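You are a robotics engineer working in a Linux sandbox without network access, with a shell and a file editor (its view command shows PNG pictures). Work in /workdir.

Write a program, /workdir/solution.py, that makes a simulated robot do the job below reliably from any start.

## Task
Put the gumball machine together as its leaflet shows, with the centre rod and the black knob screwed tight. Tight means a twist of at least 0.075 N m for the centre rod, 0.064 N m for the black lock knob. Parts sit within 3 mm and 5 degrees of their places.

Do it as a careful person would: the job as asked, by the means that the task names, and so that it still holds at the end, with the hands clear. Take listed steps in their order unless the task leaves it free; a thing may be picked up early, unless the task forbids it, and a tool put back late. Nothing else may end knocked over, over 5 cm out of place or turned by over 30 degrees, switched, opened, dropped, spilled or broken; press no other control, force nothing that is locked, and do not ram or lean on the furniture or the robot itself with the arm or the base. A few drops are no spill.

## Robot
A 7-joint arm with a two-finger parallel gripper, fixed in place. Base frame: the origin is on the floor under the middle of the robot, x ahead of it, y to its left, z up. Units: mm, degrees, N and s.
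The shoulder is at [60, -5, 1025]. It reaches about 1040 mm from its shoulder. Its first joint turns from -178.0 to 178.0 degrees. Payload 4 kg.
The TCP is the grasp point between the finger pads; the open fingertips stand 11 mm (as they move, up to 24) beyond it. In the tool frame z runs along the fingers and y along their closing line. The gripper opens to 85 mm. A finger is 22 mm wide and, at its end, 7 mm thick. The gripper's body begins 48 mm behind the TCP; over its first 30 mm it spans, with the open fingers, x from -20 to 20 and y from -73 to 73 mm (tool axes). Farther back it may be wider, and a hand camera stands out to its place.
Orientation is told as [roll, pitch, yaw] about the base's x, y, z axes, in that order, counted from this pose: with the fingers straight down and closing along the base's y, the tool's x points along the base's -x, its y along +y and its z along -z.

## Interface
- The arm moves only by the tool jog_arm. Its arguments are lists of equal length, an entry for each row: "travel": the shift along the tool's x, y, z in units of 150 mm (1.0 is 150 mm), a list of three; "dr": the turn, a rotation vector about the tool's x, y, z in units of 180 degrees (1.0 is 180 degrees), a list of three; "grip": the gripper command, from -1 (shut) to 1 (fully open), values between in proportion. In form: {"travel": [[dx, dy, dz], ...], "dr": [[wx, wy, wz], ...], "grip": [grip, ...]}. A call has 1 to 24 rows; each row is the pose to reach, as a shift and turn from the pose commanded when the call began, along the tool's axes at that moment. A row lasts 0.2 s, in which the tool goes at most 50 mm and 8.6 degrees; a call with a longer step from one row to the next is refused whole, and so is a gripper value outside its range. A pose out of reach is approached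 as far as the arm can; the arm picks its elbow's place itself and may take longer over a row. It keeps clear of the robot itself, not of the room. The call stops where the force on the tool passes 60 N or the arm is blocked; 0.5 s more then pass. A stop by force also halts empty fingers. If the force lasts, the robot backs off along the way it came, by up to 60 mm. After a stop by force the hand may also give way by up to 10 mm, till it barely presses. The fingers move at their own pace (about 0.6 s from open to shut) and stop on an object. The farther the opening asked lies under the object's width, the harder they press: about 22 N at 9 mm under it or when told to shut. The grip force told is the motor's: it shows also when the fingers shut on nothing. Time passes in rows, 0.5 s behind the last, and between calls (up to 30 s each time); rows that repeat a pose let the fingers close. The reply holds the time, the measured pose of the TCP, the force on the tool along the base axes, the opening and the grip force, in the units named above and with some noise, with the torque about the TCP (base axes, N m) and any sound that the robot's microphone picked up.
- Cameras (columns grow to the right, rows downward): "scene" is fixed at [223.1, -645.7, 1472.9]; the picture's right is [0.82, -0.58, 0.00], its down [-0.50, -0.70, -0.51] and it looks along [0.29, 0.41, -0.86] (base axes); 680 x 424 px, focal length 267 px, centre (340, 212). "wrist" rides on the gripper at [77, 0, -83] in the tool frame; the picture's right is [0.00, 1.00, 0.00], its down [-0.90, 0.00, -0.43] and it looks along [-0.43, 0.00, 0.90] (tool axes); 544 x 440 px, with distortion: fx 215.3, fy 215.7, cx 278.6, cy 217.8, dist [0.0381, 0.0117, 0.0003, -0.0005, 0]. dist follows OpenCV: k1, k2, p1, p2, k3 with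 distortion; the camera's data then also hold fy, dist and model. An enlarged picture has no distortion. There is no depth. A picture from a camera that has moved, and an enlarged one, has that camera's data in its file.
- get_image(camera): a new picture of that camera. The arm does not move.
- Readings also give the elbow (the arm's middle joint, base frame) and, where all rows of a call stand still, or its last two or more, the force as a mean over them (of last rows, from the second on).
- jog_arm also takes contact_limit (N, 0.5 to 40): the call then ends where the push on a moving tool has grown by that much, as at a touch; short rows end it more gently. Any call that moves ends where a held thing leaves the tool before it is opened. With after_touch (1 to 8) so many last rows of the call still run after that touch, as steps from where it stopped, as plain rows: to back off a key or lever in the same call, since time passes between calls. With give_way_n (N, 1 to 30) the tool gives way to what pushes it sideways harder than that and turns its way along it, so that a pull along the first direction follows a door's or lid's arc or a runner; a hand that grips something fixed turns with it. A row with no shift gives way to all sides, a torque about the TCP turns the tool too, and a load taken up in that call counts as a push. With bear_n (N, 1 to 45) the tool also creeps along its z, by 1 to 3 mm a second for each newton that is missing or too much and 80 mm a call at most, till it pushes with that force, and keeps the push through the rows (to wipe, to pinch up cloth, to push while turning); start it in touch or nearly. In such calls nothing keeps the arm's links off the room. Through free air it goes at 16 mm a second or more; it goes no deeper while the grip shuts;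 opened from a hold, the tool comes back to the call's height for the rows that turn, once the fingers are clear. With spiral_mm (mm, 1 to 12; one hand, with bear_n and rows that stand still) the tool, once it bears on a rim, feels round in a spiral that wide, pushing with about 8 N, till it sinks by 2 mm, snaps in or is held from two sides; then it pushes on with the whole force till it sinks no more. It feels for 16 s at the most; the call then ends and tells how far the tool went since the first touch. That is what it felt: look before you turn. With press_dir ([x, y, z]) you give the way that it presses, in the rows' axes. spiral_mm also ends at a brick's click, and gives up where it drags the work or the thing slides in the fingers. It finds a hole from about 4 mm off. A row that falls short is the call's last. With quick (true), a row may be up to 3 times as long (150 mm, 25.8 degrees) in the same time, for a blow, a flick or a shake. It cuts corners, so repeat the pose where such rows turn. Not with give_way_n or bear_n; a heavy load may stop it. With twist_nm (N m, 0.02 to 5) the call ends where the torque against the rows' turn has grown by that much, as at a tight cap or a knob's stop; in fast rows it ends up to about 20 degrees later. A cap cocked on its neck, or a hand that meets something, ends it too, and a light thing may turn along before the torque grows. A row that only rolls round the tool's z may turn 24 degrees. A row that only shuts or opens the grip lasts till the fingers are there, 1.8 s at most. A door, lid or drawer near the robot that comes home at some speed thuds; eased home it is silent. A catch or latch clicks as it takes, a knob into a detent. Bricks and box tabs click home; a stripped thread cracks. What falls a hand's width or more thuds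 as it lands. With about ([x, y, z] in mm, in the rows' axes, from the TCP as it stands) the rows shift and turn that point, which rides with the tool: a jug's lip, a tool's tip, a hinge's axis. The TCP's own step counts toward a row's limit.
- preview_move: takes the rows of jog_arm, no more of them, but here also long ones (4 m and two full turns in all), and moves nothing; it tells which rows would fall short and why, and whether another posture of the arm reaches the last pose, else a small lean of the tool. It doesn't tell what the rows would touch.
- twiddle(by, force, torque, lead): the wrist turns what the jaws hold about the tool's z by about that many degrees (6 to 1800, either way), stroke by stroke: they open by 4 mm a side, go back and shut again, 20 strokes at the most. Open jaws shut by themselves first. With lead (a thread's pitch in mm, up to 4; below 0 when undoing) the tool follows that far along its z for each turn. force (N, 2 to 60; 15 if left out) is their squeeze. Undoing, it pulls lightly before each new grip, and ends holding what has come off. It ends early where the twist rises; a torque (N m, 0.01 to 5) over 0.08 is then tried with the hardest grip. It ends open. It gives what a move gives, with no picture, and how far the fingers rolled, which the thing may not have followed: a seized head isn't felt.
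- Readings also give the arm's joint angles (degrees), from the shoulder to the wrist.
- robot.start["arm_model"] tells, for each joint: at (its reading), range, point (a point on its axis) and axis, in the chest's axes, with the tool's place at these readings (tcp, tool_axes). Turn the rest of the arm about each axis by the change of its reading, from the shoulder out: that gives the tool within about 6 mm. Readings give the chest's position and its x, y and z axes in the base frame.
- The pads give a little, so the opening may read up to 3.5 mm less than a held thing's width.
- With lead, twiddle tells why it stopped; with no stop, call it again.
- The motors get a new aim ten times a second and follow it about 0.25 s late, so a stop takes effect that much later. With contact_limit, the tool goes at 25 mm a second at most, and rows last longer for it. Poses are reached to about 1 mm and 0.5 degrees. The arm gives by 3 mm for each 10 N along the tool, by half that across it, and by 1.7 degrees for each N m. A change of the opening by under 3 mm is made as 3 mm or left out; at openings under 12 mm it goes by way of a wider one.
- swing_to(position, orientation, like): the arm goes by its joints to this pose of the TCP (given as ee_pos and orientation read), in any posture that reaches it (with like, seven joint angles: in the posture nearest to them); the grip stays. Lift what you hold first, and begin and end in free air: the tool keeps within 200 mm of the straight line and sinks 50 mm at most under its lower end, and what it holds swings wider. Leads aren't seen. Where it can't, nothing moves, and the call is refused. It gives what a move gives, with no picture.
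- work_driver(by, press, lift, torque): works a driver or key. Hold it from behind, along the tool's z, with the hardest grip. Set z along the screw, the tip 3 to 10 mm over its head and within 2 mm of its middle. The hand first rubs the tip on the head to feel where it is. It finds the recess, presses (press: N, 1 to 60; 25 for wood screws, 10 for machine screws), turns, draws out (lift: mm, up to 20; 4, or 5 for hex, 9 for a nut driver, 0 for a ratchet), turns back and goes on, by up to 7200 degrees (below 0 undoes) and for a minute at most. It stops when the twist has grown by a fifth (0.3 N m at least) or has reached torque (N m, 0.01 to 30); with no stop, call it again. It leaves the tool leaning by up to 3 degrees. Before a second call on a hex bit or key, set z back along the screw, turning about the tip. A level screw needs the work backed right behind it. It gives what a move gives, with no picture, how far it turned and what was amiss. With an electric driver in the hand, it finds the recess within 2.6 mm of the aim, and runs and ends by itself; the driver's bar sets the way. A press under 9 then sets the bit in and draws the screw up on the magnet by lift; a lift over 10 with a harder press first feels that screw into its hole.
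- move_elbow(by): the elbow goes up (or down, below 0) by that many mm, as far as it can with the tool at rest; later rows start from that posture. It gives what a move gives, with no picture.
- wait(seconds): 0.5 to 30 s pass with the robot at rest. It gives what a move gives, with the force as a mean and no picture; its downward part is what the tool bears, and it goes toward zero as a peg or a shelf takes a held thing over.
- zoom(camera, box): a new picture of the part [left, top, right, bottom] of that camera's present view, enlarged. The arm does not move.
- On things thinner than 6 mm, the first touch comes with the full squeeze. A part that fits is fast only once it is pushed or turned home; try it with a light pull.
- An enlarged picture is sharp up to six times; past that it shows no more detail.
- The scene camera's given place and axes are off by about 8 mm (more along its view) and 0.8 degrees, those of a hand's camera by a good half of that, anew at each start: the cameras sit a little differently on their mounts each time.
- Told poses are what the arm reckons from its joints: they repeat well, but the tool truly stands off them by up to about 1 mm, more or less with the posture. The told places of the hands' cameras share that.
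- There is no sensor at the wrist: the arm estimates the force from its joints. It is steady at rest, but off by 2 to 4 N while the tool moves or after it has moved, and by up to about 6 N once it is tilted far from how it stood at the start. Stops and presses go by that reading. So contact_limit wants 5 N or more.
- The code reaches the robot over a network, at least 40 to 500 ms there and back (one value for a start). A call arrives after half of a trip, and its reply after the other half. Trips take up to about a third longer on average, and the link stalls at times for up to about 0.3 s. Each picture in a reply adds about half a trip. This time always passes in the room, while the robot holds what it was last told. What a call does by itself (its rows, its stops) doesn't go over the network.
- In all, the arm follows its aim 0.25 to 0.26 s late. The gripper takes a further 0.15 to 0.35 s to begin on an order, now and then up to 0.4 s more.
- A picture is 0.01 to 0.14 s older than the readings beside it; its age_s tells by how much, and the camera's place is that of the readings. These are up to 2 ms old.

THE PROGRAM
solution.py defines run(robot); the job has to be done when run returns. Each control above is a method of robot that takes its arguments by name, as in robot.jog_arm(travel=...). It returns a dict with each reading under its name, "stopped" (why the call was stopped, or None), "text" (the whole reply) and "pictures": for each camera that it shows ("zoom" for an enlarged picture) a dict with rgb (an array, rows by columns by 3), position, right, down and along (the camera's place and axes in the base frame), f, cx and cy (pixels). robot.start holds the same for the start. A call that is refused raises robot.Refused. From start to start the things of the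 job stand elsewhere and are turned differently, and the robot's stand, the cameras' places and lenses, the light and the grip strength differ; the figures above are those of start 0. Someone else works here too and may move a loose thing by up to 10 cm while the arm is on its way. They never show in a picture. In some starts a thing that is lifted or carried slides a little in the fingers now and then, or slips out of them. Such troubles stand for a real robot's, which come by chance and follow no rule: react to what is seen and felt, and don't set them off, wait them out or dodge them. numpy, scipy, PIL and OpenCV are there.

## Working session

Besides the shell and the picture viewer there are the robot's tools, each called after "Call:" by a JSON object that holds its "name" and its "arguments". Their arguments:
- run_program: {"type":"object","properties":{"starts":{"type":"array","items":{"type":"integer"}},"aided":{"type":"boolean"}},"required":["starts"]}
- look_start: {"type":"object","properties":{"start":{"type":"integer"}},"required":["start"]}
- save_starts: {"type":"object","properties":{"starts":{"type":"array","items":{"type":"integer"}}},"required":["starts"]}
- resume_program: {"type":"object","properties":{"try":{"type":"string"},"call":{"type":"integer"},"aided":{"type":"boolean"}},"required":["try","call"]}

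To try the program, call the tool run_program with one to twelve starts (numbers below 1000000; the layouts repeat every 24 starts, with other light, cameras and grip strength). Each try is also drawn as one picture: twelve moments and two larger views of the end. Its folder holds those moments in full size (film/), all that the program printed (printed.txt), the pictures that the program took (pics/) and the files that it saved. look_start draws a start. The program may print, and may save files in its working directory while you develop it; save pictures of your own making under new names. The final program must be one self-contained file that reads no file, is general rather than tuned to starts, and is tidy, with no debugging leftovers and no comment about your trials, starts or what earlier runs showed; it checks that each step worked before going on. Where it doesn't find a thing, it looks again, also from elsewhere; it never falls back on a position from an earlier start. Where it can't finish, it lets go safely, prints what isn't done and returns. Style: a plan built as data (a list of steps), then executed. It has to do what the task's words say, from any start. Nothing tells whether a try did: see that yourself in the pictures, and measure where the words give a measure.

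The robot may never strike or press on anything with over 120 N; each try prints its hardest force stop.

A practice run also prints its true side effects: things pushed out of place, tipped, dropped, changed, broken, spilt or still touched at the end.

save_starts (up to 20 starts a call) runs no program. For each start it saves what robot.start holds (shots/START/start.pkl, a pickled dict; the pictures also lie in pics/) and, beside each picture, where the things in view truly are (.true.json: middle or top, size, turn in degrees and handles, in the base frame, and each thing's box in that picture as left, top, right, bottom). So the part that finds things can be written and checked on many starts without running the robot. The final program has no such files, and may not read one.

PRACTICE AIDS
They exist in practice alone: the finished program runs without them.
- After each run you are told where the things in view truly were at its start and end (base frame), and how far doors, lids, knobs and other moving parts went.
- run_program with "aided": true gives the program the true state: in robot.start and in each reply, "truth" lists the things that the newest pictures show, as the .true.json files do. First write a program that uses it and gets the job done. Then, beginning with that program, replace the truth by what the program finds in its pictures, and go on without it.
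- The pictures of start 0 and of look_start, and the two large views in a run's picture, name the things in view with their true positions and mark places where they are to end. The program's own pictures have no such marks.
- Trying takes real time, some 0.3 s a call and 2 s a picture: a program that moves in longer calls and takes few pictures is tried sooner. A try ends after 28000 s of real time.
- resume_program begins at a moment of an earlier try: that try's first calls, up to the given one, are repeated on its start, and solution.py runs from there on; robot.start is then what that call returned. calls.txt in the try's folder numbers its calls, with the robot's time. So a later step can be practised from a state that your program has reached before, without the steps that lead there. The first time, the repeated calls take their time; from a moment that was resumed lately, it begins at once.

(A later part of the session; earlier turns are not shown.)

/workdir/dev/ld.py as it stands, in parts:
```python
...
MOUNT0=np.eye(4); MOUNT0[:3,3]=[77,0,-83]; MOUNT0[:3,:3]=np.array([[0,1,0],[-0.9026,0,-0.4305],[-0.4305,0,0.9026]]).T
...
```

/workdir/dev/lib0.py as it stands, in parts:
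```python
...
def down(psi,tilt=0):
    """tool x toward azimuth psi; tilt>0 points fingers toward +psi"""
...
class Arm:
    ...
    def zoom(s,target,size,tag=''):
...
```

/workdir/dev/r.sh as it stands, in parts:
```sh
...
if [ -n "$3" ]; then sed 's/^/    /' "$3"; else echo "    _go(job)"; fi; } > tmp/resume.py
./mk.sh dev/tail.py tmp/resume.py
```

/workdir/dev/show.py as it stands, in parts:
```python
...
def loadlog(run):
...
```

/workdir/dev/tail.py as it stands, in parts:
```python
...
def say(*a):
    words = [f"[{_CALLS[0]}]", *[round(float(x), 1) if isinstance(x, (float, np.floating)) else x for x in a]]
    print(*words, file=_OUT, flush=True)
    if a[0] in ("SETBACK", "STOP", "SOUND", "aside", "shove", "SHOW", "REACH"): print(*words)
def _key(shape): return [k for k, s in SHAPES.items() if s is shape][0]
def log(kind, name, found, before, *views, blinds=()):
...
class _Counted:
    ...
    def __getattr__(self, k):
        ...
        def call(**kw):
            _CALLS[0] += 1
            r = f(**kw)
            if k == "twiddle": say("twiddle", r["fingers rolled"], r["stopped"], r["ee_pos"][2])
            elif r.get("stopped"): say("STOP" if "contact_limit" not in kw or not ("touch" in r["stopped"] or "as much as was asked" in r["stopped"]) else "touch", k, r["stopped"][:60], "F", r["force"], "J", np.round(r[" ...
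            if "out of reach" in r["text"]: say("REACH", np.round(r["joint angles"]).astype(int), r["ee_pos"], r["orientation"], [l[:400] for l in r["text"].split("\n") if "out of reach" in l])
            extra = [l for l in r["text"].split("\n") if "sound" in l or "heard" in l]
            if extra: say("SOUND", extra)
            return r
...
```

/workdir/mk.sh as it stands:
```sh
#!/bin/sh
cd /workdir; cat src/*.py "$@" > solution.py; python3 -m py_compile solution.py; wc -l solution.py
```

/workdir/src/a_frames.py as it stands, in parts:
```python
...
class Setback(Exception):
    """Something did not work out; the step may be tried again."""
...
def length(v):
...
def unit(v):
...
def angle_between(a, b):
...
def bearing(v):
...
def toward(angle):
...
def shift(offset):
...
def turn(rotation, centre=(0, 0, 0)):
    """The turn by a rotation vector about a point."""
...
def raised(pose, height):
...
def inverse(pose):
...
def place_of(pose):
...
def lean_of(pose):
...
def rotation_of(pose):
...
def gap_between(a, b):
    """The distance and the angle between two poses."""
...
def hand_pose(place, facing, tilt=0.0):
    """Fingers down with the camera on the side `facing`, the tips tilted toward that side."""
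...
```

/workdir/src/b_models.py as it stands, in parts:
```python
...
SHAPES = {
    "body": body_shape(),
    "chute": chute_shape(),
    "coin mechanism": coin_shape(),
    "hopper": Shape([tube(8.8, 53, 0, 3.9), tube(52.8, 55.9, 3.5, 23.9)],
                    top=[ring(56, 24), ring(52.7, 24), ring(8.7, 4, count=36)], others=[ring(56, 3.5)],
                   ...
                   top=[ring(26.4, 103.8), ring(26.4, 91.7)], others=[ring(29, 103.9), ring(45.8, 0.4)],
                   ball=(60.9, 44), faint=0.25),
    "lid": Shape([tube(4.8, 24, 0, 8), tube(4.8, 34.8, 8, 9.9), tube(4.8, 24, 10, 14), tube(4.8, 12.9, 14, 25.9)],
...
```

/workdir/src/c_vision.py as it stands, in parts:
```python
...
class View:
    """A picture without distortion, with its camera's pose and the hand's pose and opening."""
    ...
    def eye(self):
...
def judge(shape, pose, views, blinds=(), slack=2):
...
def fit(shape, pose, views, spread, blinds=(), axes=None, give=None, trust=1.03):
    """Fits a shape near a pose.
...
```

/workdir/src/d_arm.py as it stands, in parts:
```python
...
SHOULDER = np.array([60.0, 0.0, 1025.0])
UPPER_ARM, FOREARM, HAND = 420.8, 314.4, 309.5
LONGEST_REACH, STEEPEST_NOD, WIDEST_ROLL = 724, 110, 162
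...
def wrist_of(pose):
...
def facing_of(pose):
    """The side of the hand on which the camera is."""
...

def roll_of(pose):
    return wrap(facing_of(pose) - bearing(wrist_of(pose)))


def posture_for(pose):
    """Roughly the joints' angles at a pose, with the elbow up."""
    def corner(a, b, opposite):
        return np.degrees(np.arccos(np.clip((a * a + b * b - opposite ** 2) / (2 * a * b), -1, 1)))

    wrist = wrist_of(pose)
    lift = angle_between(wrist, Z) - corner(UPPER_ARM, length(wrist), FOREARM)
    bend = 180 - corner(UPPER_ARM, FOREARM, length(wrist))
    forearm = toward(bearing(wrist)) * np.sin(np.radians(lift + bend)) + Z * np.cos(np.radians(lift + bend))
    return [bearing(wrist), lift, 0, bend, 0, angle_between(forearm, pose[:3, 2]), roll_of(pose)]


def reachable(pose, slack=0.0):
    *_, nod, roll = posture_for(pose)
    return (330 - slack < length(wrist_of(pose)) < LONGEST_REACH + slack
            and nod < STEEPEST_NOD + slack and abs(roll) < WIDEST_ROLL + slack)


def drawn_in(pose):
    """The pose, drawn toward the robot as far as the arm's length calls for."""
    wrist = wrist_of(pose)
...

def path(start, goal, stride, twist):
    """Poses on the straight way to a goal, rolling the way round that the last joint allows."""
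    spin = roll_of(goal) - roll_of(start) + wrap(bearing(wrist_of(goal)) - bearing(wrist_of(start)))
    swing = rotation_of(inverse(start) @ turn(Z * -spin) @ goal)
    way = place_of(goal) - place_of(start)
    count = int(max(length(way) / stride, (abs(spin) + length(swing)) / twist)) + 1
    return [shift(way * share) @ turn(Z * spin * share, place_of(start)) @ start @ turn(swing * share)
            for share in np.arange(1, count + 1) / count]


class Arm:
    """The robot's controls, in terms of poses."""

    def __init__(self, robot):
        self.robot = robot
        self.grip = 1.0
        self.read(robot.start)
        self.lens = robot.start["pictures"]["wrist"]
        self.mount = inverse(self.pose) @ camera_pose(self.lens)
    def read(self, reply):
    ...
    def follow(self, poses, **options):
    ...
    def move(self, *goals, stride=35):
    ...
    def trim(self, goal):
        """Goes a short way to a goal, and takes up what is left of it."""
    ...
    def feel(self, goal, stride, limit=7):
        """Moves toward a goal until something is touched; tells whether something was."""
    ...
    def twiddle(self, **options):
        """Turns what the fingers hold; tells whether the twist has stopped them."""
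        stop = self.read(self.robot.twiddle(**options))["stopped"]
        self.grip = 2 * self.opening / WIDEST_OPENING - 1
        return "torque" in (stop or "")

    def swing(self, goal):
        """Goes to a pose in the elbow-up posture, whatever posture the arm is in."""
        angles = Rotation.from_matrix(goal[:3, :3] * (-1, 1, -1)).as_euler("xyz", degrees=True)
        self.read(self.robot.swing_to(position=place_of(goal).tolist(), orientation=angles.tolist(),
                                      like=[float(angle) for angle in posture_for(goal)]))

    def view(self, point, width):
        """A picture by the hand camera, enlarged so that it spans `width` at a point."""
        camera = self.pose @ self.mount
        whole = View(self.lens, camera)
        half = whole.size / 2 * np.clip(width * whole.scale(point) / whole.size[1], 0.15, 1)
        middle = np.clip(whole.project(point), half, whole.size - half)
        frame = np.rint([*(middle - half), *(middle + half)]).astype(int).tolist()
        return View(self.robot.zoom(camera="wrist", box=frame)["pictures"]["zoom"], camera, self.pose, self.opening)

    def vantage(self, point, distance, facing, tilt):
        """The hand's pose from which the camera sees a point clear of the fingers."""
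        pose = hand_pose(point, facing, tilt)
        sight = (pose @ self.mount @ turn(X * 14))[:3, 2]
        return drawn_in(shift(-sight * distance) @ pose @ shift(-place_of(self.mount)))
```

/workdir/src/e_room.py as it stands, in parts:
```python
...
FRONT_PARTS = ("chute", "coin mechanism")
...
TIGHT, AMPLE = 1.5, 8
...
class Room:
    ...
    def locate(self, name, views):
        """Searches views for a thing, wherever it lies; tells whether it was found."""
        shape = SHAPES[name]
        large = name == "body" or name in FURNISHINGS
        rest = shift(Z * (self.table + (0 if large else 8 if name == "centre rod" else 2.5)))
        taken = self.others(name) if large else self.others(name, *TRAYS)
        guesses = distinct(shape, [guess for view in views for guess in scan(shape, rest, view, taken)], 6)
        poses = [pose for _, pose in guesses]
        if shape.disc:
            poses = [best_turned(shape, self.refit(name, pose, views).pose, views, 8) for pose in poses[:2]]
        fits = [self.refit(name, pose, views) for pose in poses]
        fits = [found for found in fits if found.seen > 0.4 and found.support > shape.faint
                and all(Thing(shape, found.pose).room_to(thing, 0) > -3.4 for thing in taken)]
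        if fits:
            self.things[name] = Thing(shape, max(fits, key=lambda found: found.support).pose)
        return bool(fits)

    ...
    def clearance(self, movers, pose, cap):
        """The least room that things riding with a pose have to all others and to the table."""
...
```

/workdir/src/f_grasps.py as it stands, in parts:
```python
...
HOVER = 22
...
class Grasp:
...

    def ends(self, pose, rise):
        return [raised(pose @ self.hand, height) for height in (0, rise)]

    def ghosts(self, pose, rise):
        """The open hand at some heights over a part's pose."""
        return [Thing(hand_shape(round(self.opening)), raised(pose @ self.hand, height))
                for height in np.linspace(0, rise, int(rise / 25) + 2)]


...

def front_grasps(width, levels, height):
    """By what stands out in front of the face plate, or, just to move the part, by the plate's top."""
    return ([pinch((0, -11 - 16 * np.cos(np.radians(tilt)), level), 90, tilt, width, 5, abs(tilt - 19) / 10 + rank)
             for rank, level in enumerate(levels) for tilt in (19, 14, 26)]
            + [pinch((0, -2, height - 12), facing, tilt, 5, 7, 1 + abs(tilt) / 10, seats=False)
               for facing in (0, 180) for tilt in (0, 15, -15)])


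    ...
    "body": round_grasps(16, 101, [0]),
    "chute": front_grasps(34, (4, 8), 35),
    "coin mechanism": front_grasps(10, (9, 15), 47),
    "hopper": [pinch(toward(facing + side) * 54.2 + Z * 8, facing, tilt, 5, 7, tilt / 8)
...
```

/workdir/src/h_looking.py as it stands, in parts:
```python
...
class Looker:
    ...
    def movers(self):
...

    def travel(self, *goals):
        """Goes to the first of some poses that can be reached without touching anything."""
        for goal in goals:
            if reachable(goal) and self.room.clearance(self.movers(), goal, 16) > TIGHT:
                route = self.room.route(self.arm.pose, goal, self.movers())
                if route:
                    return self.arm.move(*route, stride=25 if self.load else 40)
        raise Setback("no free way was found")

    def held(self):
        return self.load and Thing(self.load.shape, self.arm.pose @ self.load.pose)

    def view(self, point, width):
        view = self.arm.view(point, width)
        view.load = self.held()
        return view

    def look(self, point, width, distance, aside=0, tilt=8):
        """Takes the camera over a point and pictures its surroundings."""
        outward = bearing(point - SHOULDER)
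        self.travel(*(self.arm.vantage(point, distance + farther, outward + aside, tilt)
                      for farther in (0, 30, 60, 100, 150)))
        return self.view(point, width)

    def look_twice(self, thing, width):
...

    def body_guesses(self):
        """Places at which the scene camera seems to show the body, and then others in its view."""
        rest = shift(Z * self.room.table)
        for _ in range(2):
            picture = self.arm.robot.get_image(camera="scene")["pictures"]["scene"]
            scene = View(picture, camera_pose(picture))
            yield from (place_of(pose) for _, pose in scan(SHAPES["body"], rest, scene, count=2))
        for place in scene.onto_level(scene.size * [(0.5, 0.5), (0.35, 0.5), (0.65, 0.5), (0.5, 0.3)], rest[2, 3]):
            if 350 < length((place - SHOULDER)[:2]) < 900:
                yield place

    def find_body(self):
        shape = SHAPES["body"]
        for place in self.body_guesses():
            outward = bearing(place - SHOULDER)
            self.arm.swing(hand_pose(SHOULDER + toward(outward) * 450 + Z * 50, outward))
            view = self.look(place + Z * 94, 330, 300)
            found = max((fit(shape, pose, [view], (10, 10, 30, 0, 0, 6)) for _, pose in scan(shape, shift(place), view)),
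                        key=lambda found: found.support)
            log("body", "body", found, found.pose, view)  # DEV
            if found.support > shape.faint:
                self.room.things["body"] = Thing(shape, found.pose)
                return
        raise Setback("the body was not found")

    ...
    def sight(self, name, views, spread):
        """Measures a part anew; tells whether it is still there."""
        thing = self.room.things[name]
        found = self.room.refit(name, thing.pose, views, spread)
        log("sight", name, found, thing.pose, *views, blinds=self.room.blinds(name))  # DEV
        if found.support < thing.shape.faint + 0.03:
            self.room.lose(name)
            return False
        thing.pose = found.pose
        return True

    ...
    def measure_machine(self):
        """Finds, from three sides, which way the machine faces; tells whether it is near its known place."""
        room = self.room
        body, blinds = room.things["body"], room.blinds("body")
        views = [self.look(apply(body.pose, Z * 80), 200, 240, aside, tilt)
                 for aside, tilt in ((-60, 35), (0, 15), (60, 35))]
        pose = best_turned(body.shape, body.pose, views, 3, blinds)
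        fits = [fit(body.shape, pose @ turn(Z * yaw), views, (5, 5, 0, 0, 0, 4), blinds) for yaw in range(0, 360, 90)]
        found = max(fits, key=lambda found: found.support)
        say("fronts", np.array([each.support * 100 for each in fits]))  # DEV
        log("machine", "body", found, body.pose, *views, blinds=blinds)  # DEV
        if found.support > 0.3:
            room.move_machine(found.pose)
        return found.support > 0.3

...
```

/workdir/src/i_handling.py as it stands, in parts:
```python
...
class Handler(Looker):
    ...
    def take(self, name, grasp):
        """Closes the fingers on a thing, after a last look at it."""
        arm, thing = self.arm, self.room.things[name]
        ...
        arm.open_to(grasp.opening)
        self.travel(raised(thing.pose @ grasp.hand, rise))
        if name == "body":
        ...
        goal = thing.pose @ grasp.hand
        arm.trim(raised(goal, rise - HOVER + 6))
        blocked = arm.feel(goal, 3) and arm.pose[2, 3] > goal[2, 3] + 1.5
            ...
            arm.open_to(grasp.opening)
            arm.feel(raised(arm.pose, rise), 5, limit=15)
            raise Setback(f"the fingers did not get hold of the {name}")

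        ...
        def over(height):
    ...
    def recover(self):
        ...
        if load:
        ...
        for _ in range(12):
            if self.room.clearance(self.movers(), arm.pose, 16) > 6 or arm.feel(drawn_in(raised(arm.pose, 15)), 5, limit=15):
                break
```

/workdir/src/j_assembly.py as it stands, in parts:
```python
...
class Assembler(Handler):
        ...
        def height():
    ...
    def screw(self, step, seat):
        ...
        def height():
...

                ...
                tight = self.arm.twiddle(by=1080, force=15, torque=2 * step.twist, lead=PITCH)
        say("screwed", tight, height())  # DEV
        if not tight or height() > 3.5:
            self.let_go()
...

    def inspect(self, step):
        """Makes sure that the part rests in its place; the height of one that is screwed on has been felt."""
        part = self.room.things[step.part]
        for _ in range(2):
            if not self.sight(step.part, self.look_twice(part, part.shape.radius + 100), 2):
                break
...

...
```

Call:
{"name": "resume_program", "arguments": {"try": "runs/021_start8", "call": 85}}

```text
start 8: the program ran to its end; ended at 170 s after 3 calls; force stops 0; side effects: none; picture: runs/022_start8/film.png
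truly, at the start (base frame, mm): red machine body middle [432.0, -576.0, 804.0], turned -118.0 degrees; gumball chute middle [284.0, -459.0, 757.0], turned -64.0 degrees; coin mechanism middle [266.0, -615.0, 767.0], turned -135.0 degrees; red hopper middle [517.0, -283.0, 756.0], turned -137.0 degrees; white dosing wheel middle [282.0, -792.0, 755.0], turned 115.0 degrees; silver brush plate middle [146.0, -660.0, 751.0], turned -135.0 degrees; clear globe middle [651.0, -393.0, 796.0], turned -95.0 degrees; red globe lid middle [338.0, -687.0, 757.0], turned -135.0 degrees; centre rod middle [518.0, -452.0, 812.0], turned -137.0 degrees; black lock knob middle [452.0, -383.0, 753.0], turned -137.0 degrees
truly, at the end (base frame, mm): red machine body middle [393.0, -524.0, 804.0], turned -151.0 degrees; gumball chute middle [365.0, -472.0, 769.0], turned -151.0 degrees; coin mechanism middle [266.0, -615.0, 767.0], turned -135.0 degrees; red hopper middle [517.0, -283.0, 756.0], turned -137.0 degrees; white dosing wheel middle [282.0, -792.0, 755.0], turned 115.0 degrees; silver brush plate middle [146.0, -660.0, 751.0], turned -135.0 degrees; clear globe middle [651.0, -393.0, 796.0], turned -95.0 degrees; red globe lid middle [338.0, -687.0, 757.0], turned -135.0 degrees; centre rod middle [518.0, -452.0, 812.0], turned -137.0 degrees; grey parts tray middle [237.0, -682.0, 748.0], turned -135.0 degrees; grey parts tray middle [548.0, -375.0, 749.0], turned -137.0 degrees; gumball machine leaflet middle [566.0, -790.0, 873.0], turned -129.0 degrees
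[85] SHOW [-97.3  40.5 -20.9 100.8 149.8 -38.4 -77.2]
[88] REACH [ -13   82   98   98   97  -65 -175] [296.9, -552.1, 851.8] [0.0, 32.2, 72.2] ['out of reach, approached as far as the arm can: row 12 (row 12: joint 7 at its end (1 is at the shoulder); short by 4.0 mm and 3.0 degrees)']
[88] SHOW the arm stopped on its way (out of reach) [ -12.8   81.5   98.5   98.    97.2  -65.1 -175.4]
FINISHED
real 5 cpu 1 MB 90
```

View /workdir/tmp/a.png

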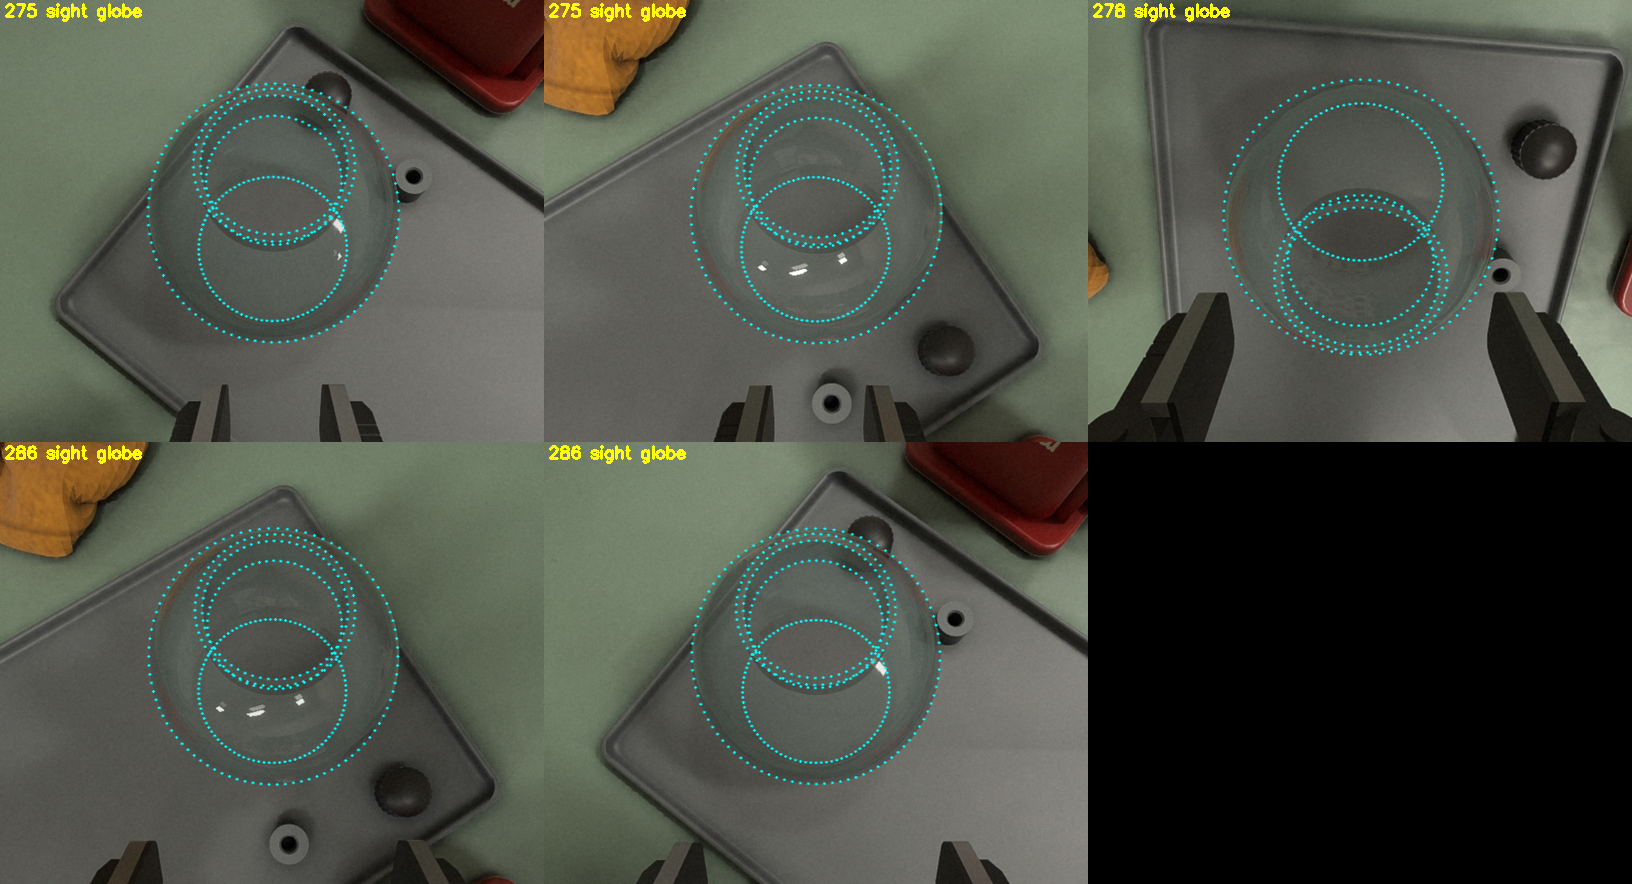

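```bash
cd /workdir && cat > solution.py <<'EOF'
import numpy as np
def run(robot):
    s=robot.start
    print(s["text"][:600])
    r=robot.wait(seconds=1); print(r["force"], r["joint angles"])
    robot.zoom(camera="wrist", box=[172,200,372,400])
EOF
python3 - <<'EOF'
import pickle,numpy as np
s=pickle.load(open('/workdir/shots/0/start.pkl','rb')); print(s['arm_model'])
EOF
```

```text
{'at': [1.68, 11.85, 37.08, 85.04, -7.14, 85.49, -144.63], 'range': [[-175.0, 175.0], [-126.0, 126.0], [-175.0, 175.0], [2.0, 145.0], [-175.0, 175.0], [-117.0, 117.0], [-175.0, 175.0]], 'point': [[60.0, 0.0, -128.4], [60.2, -5.4, 0.0], [103.5, -10.5, 205.9], [150.3, -4.0, 411.0], [323.4, -119.1, 393.8], [409.6, -180.1, 385.5], [409.7, -179.9, 218.1]], 'axis': [[0.0, 0.0, 1.0], [-0.0294, 0.9996, 0.0], [-0.2052, -0.006, -0.9787], [0.5663, 0.8148, -0.1238], [-0.813, 0.577, 0.0785], [0.5788, 0.8155, 0.0002], [-0.0001, -0.0001, 1.0]], 'slides': [False, False, False, False, False, False, False], 'tcp': [409.7, -179.9, 76.0], 'tool_axes': [[-1.0, 0.0, -0.0001], [0.0, 1.0, 0.0001], [0.0001, 0.0001, -1.0]]}
```

Call:
{"name": "resume_program", "arguments": {"try": "runs/021_start4", "call": 111}}

```text
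start 4: the program ran to its end; ended at 233 s after 2 calls; force stops 0; side effects: gb coin is still touched; picture: runs/023_start4/film.png
truly, at the start (base frame, mm): red machine body middle [452.0, -517.0, 804.0], turned -143.0 degrees; gumball chute middle [250.0, -519.0, 761.0], turned -134.0 degrees; coin mechanism middle [355.0, -415.0, 762.0], turned 109.0 degrees; red hopper middle [550.0, -242.0, 756.0], turned 38.0 degrees; white dosing wheel middle [282.0, -718.0, 755.0], turned -134.0 degrees; silver brush plate middle [192.0, -624.0, 751.0], turned -134.0 degrees; clear globe middle [687.0, -361.0, 796.0], turned -40.0 degrees; red globe lid middle [384.0, -649.0, 757.0], turned -134.0 degrees; centre rod middle [548.0, -421.0, 812.0], turned -135.0 degrees; black lock knob middle [416.0, -313.0, 753.0], turned 118.0 degrees
truly, at the end (base frame, mm): red machine body middle [452.0, -517.0, 804.0], turned -143.0 degrees; gumball chute middle [417.0, -468.0, 769.0], turned -144.0 degrees; coin mechanism middle [499.0, -368.0, 766.0], turned -170.0 degrees; red hopper middle [550.0, -242.0, 756.0], turned 38.0 degrees; white dosing wheel middle [282.0, -717.0, 755.0], turned -134.0 degrees; silver brush plate middle [192.0, -624.0, 751.0], turned -134.0 degrees; clear globe middle [687.0, -361.0, 796.0], turned -40.0 degrees; red globe lid middle [384.0, -649.0, 757.0], turned -134.0 degrees; centre rod middle [548.0, -421.0, 812.0], turned -135.0 degrees; black lock knob middle [416.0, -313.0, 753.0], turned 118.0 degrees; grey parts tray middle [576.0, -343.0, 749.0], turned -135.0 degrees; orange t-shirt middle [816.0, -190.0, 766.0], its own corners (two of the hem, then the upper outer ends) [[833.0, -183.0, 741.0], [768.0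, -166.0, 741.0], [727.0, -156.0, 745.0], [914.0, -195.0, 741.0]], the middle of its top edge [734.0, -109.0, 741.0], 24% lying open; grey parts tray middle [283.0, -645.0, 748.0], turned -134.0 degrees; gumball machine leaflet middle [668.0, -706.0, 873.0], turned -141.0 degrees
truly, parts that move: drawer lock key turns from 0 (shut) to 90 (open) degrees: 0 at the start, 0 to 0 on the way, 0 at the end
clock: 230.2
ee_pos: [497.6, -352.8, 783.1]
orientation: [0.5, 26.6, 99.9]
force: [-0.3, -0.1, 1.8]
torque: [0.16, -0.09, -0.01]
opening: 19.2
gripper_force: 1.3
joint angles: [-48.2, 50.5, -33.0, 101.2, -101.7, -46.5, 64.9]
elbow: [269.9, -245.1, 1295.0]
joints allow a turn about the tool's z of: [290.0, -110.0]
chest position: [0.1, -0.1, 1024.8]
chest axes: [[1.0, 0.0, 0.0], [0.0, 1.0, 0.0], [0.0, 0.0, 1.0]]
stopped in row 14: the force on the tool changed by as much as was asked; the commanded pose now lies on the row's line, as far along as the tool got
[0.8, -0.7, 0.7] [-48.8, 50.4, -33.3, 101.2, -102.2, -46.2, 65.5]
```

Call:
{"name": "resume_program", "arguments": {"try": "runs/021_start1", "call": 44}}

```text
start 1: the program ran to its end; ended at 100 s after 2 calls; force stops 0; side effects: gb tray b is still touched; picture: runs/024_start1/film.png
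truly, at the start (base frame, mm): red machine body middle [298.0, -568.0, 804.0], turned -142.0 degrees; gumball chute middle [86.0, -553.0, 761.0], turned 32.0 degrees; coin mechanism middle [156.0, -622.0, 767.0], turned -134.0 degrees; red hopper middle [366.0, -286.0, 756.0], turned 54.0 degrees; white dosing wheel middle [155.0, -801.0, 755.0], turned 42.0 degrees; silver brush plate middle [38.0, -669.0, 751.0], turned -134.0 degrees; clear globe middle [469.0, -431.0, 796.0], turned -140.0 degrees; red globe lid middle [230.0, -692.0, 757.0], turned -134.0 degrees; centre rod middle [379.0, -453.0, 812.0], turned -139.0 degrees; black lock knob middle [417.0, -515.0, 753.0], turned -80.0 degrees
truly, at the end (base frame, mm): red machine body middle [298.0, -568.0, 804.0], turned -142.0 degrees; gumball chute middle [86.0, -553.0, 761.0], turned 32.0 degrees; coin mechanism middle [156.0, -622.0, 767.0], turned -134.0 degrees; red hopper middle [366.0, -286.0, 756.0], turned 54.0 degrees; white dosing wheel middle [155.0, -801.0, 755.0], turned 42.0 degrees; silver brush plate middle [38.0, -669.0, 751.0], turned -134.0 degrees; clear globe middle [469.0, -431.0, 796.0], turned -140.0 degrees; red globe lid middle [230.0, -692.0, 757.0], turned -134.0 degrees; centre rod middle [379.0, -453.0, 812.0], turned -139.0 degrees; black lock knob middle [417.0, -515.0, 753.0], turned -80.0 degrees; grey parts tray middle [129.0, -690.0, 748.0], turned -134.0 degrees; grey parts tray middle [413.0, -377.0, 749.0], turned -139.0 degrees; gumball machine leaflet middle [434.0, -841.0, 873.0], turned -139.0 degrees
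clock: 97.8
ee_pos: [93.5, -566.0, 779.6]
orientation: [0.1, 19.1, -58.5]
force: [0.6, 2.2, 0.4]
torque: [-0.27, -0.02, 0.22]
opening: 44.5
gripper_force: 1.1
joint angles: [-60.5, 76.0, 69.6, 54.5, -51.6, 94.1, -128.2]
elbow: [254.0, -361.1, 1120.9]
joints allow a turn about the tool's z of: [50.0, -340.0]
chest position: [0.1, 0.1, 1024.8]
chest axes: [[1.0, 0.0, 0.0], [0.0, 1.0, 0.0], [0.0, 0.0, 1.0]]
stopped in row 13: the force on the tool changed by as much as was asked; the commanded pose now lies on the row's line, as far along as the tool got
[0.6, 1.9, 0.0] [-60.4, 76.0, 69.6, 54.6, -51.6, 94.0, -128.2]
```

```bash
cd /workdir && rm -f tmp/a.png; ls runs/023_start4/pics runs/024_start1/pics runs/023_start4/film | head -30; python3 - <<'EOF'
import cv2,glob,numpy as np
ims=[]
for r in ('023_start4','024_start1'):
    z=cv2.imread(sorted(glob.glob(f'/workdir/runs/{r}/pics/*zoom*.png'))[-1]); f=cv2.imread(f'/workdir/runs/{r}/film.png')
    ims.append(np.hstack([cv2.resize(z,(500,500)),cv2.resize(f[600:,:640],(800,500))]))
cv2.imwrite('/workdir/tmp/a.png',np.vstack(ims))
EOF
```

```text
runs/023_start4/film:
00_0s.png
01_15s.png
02_40s.png
03_56s.png
04_86s.png
05_99s.png
06_121s.png
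07_140s.png
08_156s.png
09_179s.png
10_210s.png
11_233s.png

runs/023_start4/pics:
138_zoom.json
138_zoom.png

runs/024_start1/pics:
059_zoom.json
059_zoom.png
```

View /workdir/tmp/a.png

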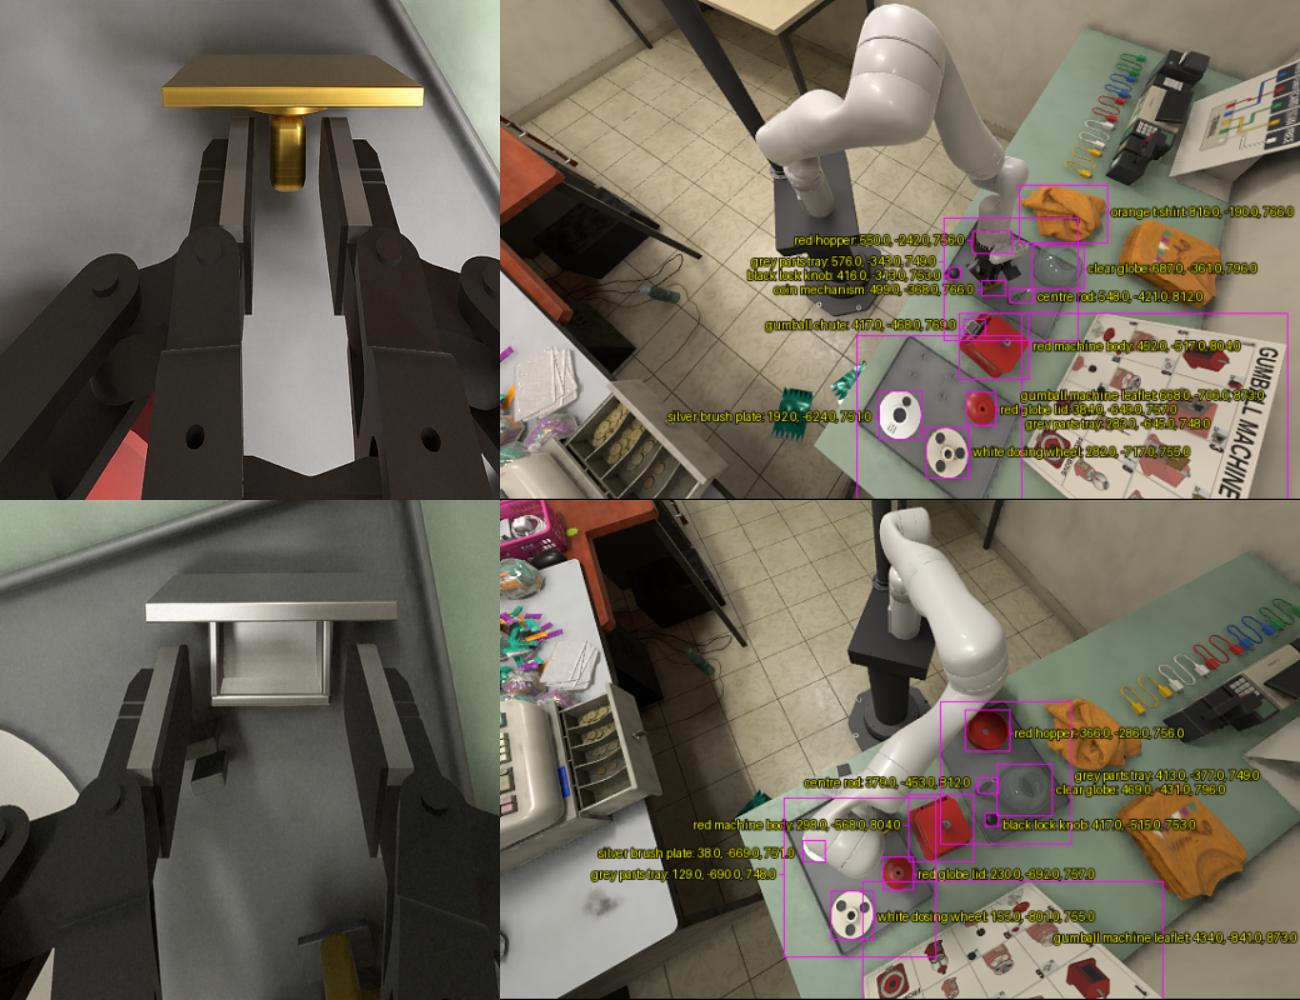

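```bash
cd /workdir && cat > tmp/d2.py <<'EOF'
sys_argv=None
import sys; sys.argv=sys.argv[:1]
exec(open('/workdir/dev/show.py').read())
def half(v,k=2):
    K=v.lens; w=View(dict(rgb=cv2.resize(v.rgb,None,fx=1/k,fy=1/k,interpolation=cv2.INTER_AREA),f=K[0,0]/k,fy=K[1,1]/k,cx=(K[0,2]+.5)/k,cy=(K[1,2]+.5)/k),v.camera,v.tool,v.opening); return w
S=SHAPES['globe']
for run in ('021_start1','021_start5','020_start0'):
    L=[e for e in loadlog(run) if e['name']=='globe'][:8]
    for e in L:
        out=[]
        for v in (e['view'],half(e['view'])):
            s=judge(S,e['pose'],[v],e['blinds']).support
            null=[fit(S,shift(toward(a)*22)@e['pose'],[v],(3,3,0,0,0,0),e['blinds']).support for a in range(0,360,60)]
            f=fit(S,e['pose'],[v],(3,3,0,0,0,0),e['blinds'])
            out.append(f"{s:.2f} null {np.mean(null):.2f}/{max(null):.2f} d{place_of(f.pose-e['pose'])[:2]}")
        print(run,e['call'],e['kind'],f"grain {e['view'].grain:.1f}",*out,sep=' | ')
EOF
python3 tmp/d2.py
```

```text
021_start1 | 275 | sight | grain 1.0 | 0.36 null 0.07/0.09 d[0.03 0.08] | 0.32 null 0.09/0.11 d[0.04 0.01]
021_start1 | 275 | sight | grain 1.0 | 0.27 null 0.07/0.09 d[-0.07 -0.1 ] | 0.23 null 0.09/0.11 d[ 0.03 -0.15]
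021_start1 | 278 | sight | grain 1.1 | 0.22 null 0.05/0.06 d[ 0. -0.] | 0.17 null 0.05/0.06 d[-0.01  0.15]
021_start1 | 286 | sight | grain 1.1 | 0.26 null 0.07/0.09 d[ 0.13 -0.2 ] | 0.22 null 0.09/0.11 d[ 0.27 -0.24]
021_start1 | 286 | sight | grain 1.0 | 0.37 null 0.07/0.09 d[-0.1   0.18] | 0.32 null 0.09/0.11 d[-0.08  0.11]
021_start1 | 289 | sight | grain 1.2 | 0.22 null 0.05/0.06 d[-0. -0.] | 0.17 null 0.05/0.06 d[0.02 0.09]
021_start1 | 297 | sight | grain 1.0 | 0.28 null 0.08/0.09 d[ 0.12 -0.1 ] | 0.22 null 0.09/0.11 d[ 0.29 -0.13]
021_start1 | 297 | sight | grain 1.0 | 0.36 null 0.07/0.10 d[-0.08  0.1 ] | 0.32 null 0.09/0.12 d[-0.03  0.01]
021_start5 | 285 | sight | grain 1.0 | 0.34 null 0.07/0.08 d[0.08 0.11] | 0.28 null 0.08/0.10 d[ 0.15 -0.04]
021_start5 | 285 | sight | grain 1.0 | 0.31 null 0.08/0.09 d[-0.14 -0.19] | 0.28 null 0.09/0.11 d[ 0.13 -0.11]
021_start5 | 288 | sight | grain 1.1 | 0.31 null 0.06/0.08 d[-0.  0.] | 0.28 null 0.07/0.08 d[-0.05  0.08]
021_start5 | 296 | held | grain 1.2 | 0.26 null 0.06/0.06 d[-0.  0.] | 0.22 null 0.06/0.07 d[-0.01  0.08]
021_start5 | 300 | held | grain 1.3 | 0.29 null 0.07/0.09 d[-0. -0.] | 0.20 null 0.07/0.09 d[0.02 0.08]
021_start5 | 310 | held | grain 1.3 | 0.28 null 0.08/0.10 d[-0. -0.] | 0.19 null 0.08/0.09 d[-0.03  0.06]
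021_start5 | 316 | sight | grain 1.2 | 0.30 null 0.08/0.13 d[-0.23 -0.22] | 0.24 null 0.08/0.14 d[-0.28 -0.25]
021_start5 | 316 | sight | grain 1.1 | 0.31 null 0.09/0.13 d[0.18 0.22] | 0.25 null 0.10/0.14 d[0.22 0.33]
020_start0 | 234 | sight | grain 0.6 | 0.44 null 0.10/0.11 d[ 0. -0.] | 0.33 null 0.09/0.11 d[ 0.03 -0.04]
020_start0 | 237 | sight | grain 0.6 | 0.42 null 0.08/0.09 d[ 0. -0.] | 0.28 null 0.07/0.09 d[-0.03  0.07]
020_start0 | 245 | held | grain 0.7 | 0.39 null 0.07/0.08 d[-0.  0.] | 0.24 null 0.06/0.07 d[-0.03  0.04]
020_start0 | 249 | held | grain 0.8 | 0.34 null 0.09/0.11 d[ 0. -0.] | 0.21 null 0.08/0.10 d[-0.04  0.06]
020_start0 | 259 | held | grain 0.8 | 0.36 null 0.12/0.20 d[-0.  0.] | 0.22 null 0.11/0.18 d[-0.03  0.05]
020_start0 | 263 | sight | grain 0.7 | 0.48 null 0.12/0.13 d[ 0. -0.] | 0.37 null 0.12/0.15 d[-0.   -0.02]
```

```bash
cd /workdir && python3 - <<'EOF'
def sub(f,a,b):
    s=open(f).read(); assert s.count(a)>=1,(f,a); open(f,'w').write(s.replace(a,b,1))
def between(f,a,b,new):
    s=open(f).read(); i=s.index(a); j=s.index(b,i); open(f,'w').write(s[:i]+new+s[j:])
f='src/d_arm.py'
sub(f,'''def roll_of(pose):''','''def tilt_of(pose):
    """The rotation vector by which the fingers are tilted from straight down."""
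    return unit(np.cross(pose[:3, 2], Z)) * (180 - lean_of(pose))


def roll_of(pose):''')
between(f,'def posture_for(','def reachable(','''def posture_for(pose):
    """The joints' angles at a pose, with the elbow up."""
    def corner(a, b, opposite):
        return np.degrees(np.arccos(np.clip((a * a + b * b - opposite ** 2) / (2 * a * b), -1, 1)))

    def swivel(start, end, axis):
        return np.degrees(np.arctan2(np.cross(start, end) @ axis, start @ end))

    wrist, fingers = wrist_of(pose), pose[:3, 2]
    lift = angle_between(wrist, Z) - corner(UPPER_ARM, length(wrist), FOREARM)
    bend = 180 - corner(UPPER_ARM, FOREARM, length(wrist))
    across = toward(bearing(wrist) + 90)
    forearm = turn(across * (lift + bend))[:3, 2]
    hinge = np.cross(forearm, fingers)
    side = 1 if hinge @ across > 0 else -1
    return [bearing(wrist), lift, 0, bend, swivel(across, side * hinge, -forearm),
            side * angle_between(forearm, fingers), swivel(side * hinge, -pose[:3, 1], -fingers)]


''')
sub(f,'''    *_, nod, roll = posture_for(pose)
    return (330 - slack < length(wrist_of(pose)) < LONGEST_REACH + slack
            and nod < STEEPEST_NOD + slack and abs(roll) < WIDEST_ROLL + slack)''','''    return (330 - slack < length(wrist_of(pose)) < LONGEST_REACH + slack
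            and abs(roll_of(pose)) < WIDEST_ROLL + slack and posture_for(pose)[5] < STEEPEST_NOD + slack)''')
between(f,'    swing = rotation_of(inverse(start) @ turn(Z * -spin)','class Arm','''    way, tilt, sway = place_of(goal - start), tilt_of(start), tilt_of(goal) - tilt_of(start)
    count = int(max(length(way) / stride, (abs(spin) + length(sway)) / twist)) + 1
    return [shift(place_of(start) + way * share) @ turn(tilt + sway * share)
            @ hand_pose(0 * Z, facing_of(start) + spin * share) for share in np.arange(1, count + 1) / count]


''')
sub(f,'''        return "torque" in (stop or "")
''','''        return "torque" in (stop or "")

    def unwind(self):
        """Rolls the open hand back from the end of the last joint."""
        excess = self.joints[6] - np.clip(self.joints[6], -110, 110)
        self.follow([self.pose @ turn(Z * excess * share) for share in np.linspace(0, 1, 10)[1:]])

    def folded_over(self):
        """Whether the wrist is bent the other way than the elbow-up posture has it."""
        return abs(self.joints[4]) > 100 or self.joints[5] < 0 and posture_for(self.pose)[5] > 45

    def raise_elbow(self):
        if abs(self.joints[2]) > 20:
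            self.read(self.robot.move_elbow(by=300))
''')
sub(f,'''    def vantage(self, point, distance, facing, tilt):
        """The hand's pose from which the camera sees a point clear of the fingers."""''','''    def vantage(self, point, distance, facing, tilt, slant):
        """The hand's pose from which the camera sees a point clear of the fingers, `slant` to one side."""''')
sub(f,'turn(X * 14))[:3, 2]','turn(X * 14) @ turn(Y * slant))[:3, 2]')

f='src/h_looking.py'
between(f,'    def travel(','    def held(','''    def travel(self, *goals):
        """Goes to the first of some poses that can be reached without touching anything."""
        if length(place_of(goals[0] - self.arm.pose)) > 50:
            self.straighten()
        self.go_to(goals)

    def go_to(self, goals):
        for goal in goals:
            if reachable(goal) and self.room.clearance(self.movers(), goal, 16) > TIGHT:
                route = self.room.route(self.arm.pose, goal, self.movers())
                if route:
                    return self.arm.move(*route, stride=25 if self.load else 40)
        raise Setback("no free way was found")

    def straighten(self, anyway=False):
        """Brings the arm back to its elbow-up posture; a wrist that has folded over is swung back, high up."""
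        arm = self.arm
        if anyway or arm.folded_over():
            say("STRAIGHTEN", arm.joints)  # DEV
            self.go_to([drawn_in(raised(arm.pose, self.room.table + height - arm.pose[2, 3])) for height in (400, 340)])
            arm.swing(home(bearing(place_of(arm.pose) - SHOULDER)))
        arm.raise_elbow()

''')
between(f,'    def look(','    def body_guesses(','''    def look(self, point, width, distance, aside=0, tilt=8, slant=0):
        """Takes the camera over a point, or as near as there is room for, and pictures its surroundings."""
        facing = bearing(point - SHOULDER) + aside
        self.travel(*(self.arm.vantage(point, distance + farther, facing + spin, tilt, slant)
                      for farther in (0, 30, 60, 100, 150, 200) for spin in (0, 40, -40)))
        return self.view(point, width)

    def look_twice(self, thing, width, aside=0):
        """Pictures a thing from the left and from the right, the nearer side first."""
        side = np.sign(np.cross(thing.middle - SHOULDER, place_of(self.arm.pose) - thing.middle)[2]) or 1
        return [self.look(thing.middle, width, 200, aside, 15, slant) for slant in (22 * side, -22 * side)]

''')
sub(f,'''            outward = bearing(place - SHOULDER)
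            self.arm.swing(hand_pose(SHOULDER + toward(outward) * 450 + Z * 50, outward))
''','''            self.arm.swing(home(bearing(place - SHOULDER)))
''')
sub(f,'thing.shape.faint + 0.03:','thing.shape.faint:')
sub(f,'((-60, 35), (0, 15), (60, 35))','((-60, 28), (0, 15), (60, 28))')
sub('src/d_arm.py','def path(','''def home(outward):
    """A pose high over the near edge of the table."""
    return hand_pose(SHOULDER + toward(outward) * 450 + Z * 100, outward)


def path(''')
sub('src/e_room.py','found.support > shape.faint\n','found.support > shape.faint + 0.02\n')
sub('src/b_models.py','ball=(60.9, 44), faint=0.25','ball=(60.9, 44), faint=0.16')

f='src/f_grasps.py'
sub(f,'return [raised(pose @ self.hand, height) for height in (0, rise)]','return [self.over(pose, height) for height in (0, rise)]')
sub(f,'''    def ends(''','''    def over(self, pose, height):
        """The hand's pose at a height over the grasp, along the axis of the part at a pose."""
        return pose @ shift(Z * height) @ self.hand

    def ends(''')
sub(f,'raised(pose @ self.hand, height))\n','self.over(pose, height))\n')
sub(f,'def front_grasps(width, levels, height):','def front_grasps(width, levels, setback, height):')
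sub(f,'(0, -11 - 16 *','(0, -setback - 16 *')
sub(f,'front_grasps(34, (4, 8), 35)','front_grasps(34, (4, 8), 11, 35)')
sub(f,'front_grasps(10, (9, 15), 47)','front_grasps(10, (9, 15), 12, 47)')
f='src/i_handling.py'
sub(f,'self.travel(raised(thing.pose @ grasp.hand, rise))','self.travel(grasp.over(thing.pose, rise))')
sub(f,'arm.trim(raised(goal, rise - HOVER + 6))','arm.trim(grasp.over(thing.pose, rise - HOVER + 6))')
sub(f,'arm.feel(raised(arm.pose, rise), 5, limit=15)','arm.feel(grasp.over(thing.pose, rise), 5, limit=15)')
sub(f,'''                break
''' if False else '''limit=15):
                break
''','''limit=15):
                break
        if max(abs(arm.joints[[4, 6]])) > 165:
            self.straighten(anyway=True)
''')
f='src/j_assembly.py'
sub(f,'''        say("screwed", tight, height())  # DEV
''','''        say("screwed", tight, height(), self.arm.joints)  # DEV
        self.arm.unwind()
''')
sub(f,'self.look_twice(part, part.shape.radius + 100), 2)','self.look_twice(part, part.shape.radius + 100, aside), 2)')
sub(f,'''        part = self.room.things[step.part]
        for _ in range(2):''','''        part = self.room.things[step.part]
        aside = np.clip(roll_of(self.arm.pose), -90, 90) * (step.part in FRONT_PARTS)
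        for _ in range(2):''')
sub('dev/tail.py','"REACH")\n' if False else '"SHOW", "REACH")','"SHOW", "REACH", "STRAIGHTEN")')
sub('dev/tail.py','''            if k == "twiddle":''','''            if k in ("move_elbow", "swing_to"): say(k, np.round(r["joint angles"]).astype(int))
            if k == "twiddle":''')
EOF
cat > tmp/d3.py <<'EOF'
exec(open('/workdir/dev/ld.py').read())
M=pickle.load(open('/workdir/shots/0/start.pkl','rb'))['arm_model']
def fk(q):
    T=np.eye(4)
    for a,p,ax,qq in zip(M['at'],M['point'],M['axis'],q): T=T@turn(np.array(ax)*(qq-a),np.array(p))
    E=np.eye(4);E[:3,:3]=np.array(M['tool_axes']).T;E[:3,3]=M['tcp']; return shift(Z*1024.8)@T@E
for f,t in ((-50,0),(0,20),(-120,25),(60,19),(-50,30)):
    P=hand_pose(np.array([400,-400,800.]),f,t); q=posture_for(P); print(np.array(q),gap_between(fk(q),P),roll_of(P),facing_of(P),tilt_of(P))
a=hand_pose(np.array([400,-400,800.]),-100,20)@turn(X*5); b=hand_pose(np.array([300,-500,900.]),40,10)
p=path(a,b,35,8); print(gap_between(p[-1],b),[round(gap_between(x,y)[1],1) for x,y in zip([a]+p,p)])
P=hand_pose(np.array([400,-400,800.]),-50); print(roll_of(P),roll_of(P@turn(Z*10)),posture_for(P@turn(Z*10))[6])
class A: mount=MOUNT0
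for s in (22,-22): print(place_of(Arm.vantage(A,np.array([600,0,750.]),200,0,15,s)))
t=time.time(); [reachable(P) for _ in range(1000)]; print(time.time()-t)
EOF
python3 tmp/d3.py
```

```text
[-49.64  44.62   0.    88.52   0.    46.85  -0.36] (np.float64(1.444801597880517), np.float64(0.0018857866872971968)) -0.36453657309735377 -50.0 [-0.  0.  0.]
[-59.66  40.92   0.   102.39 -34.91  31.05  88.96] (np.float64(1.3961658789881535), np.float64(0.0035638211344580064)) 59.65691923092734 1.2372351651196657e-15 [ -0. -20.   0.]
[ -35.27   44.86    0.     95.7    37.63   43.57 -113.38] (np.float64(1.3550975194302735), np.float64(0.007500548575798799)) -84.72973523940198 -119.99999999999999 [-21.65  12.5    0.  ]
[-59.27  50.45   0.    79.12 -18.88  61.34 129.98] (np.float64(1.4197220300785438), np.float64(0.0025804922343549883)) 119.27372034997074 59.99999999999999 [16.45 -9.5   0.  ]
[-49.48  37.18   0.   121.18  -1.78  -8.36   1.31] (np.float64(1.41858816511219), np.float64(0.005214194155235584)) -0.5169057069183793 -50.0 [-22.98 -19.28   0.  ]
(np.float64(0.0), np.float64(5.92273369909124e-10)) [np.float64(6.7), np.float64(6.7), np.float64(6.7), np.float64(6.7), np.float64(6.7), np.float64(6.7), np.float64(6.7), np.float64(6.7), np.float64(6.7), np.float64(6.7), np.float64(6.7), np.float64(6.7), np.float64(6.7), np.float64(6.7), np.float64(6.7), np.float64(6.7), np.float64(6.7), np.float64(6.7), np.float64(6.7), np.float64(6.7), np.float64(6.7)]
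-0.36453657309735377 -10.364536573097354 -10.364536573097357
[535.78  74.92 834.99]
[535.78 -74.92 834.99]
0.15532183647155762
```

```bash
cd /workdir && cat > dev/L <<'EOF'
#!/bin/sh
# L RUN [from to]: the run's log
grep -v "state\|^  \|Trace\|<run" /workdir/runs/$1/log.txt | awk -F'[][]' -v a=${2:-0} -v b=${3:-9999} '$2>=a && $2<=b' | cut -c1-${4:-130}; echo ---
EOF
chmod +x dev/L; ./mk.sh dev/tail.py
```

```text
1886 solution.py
```

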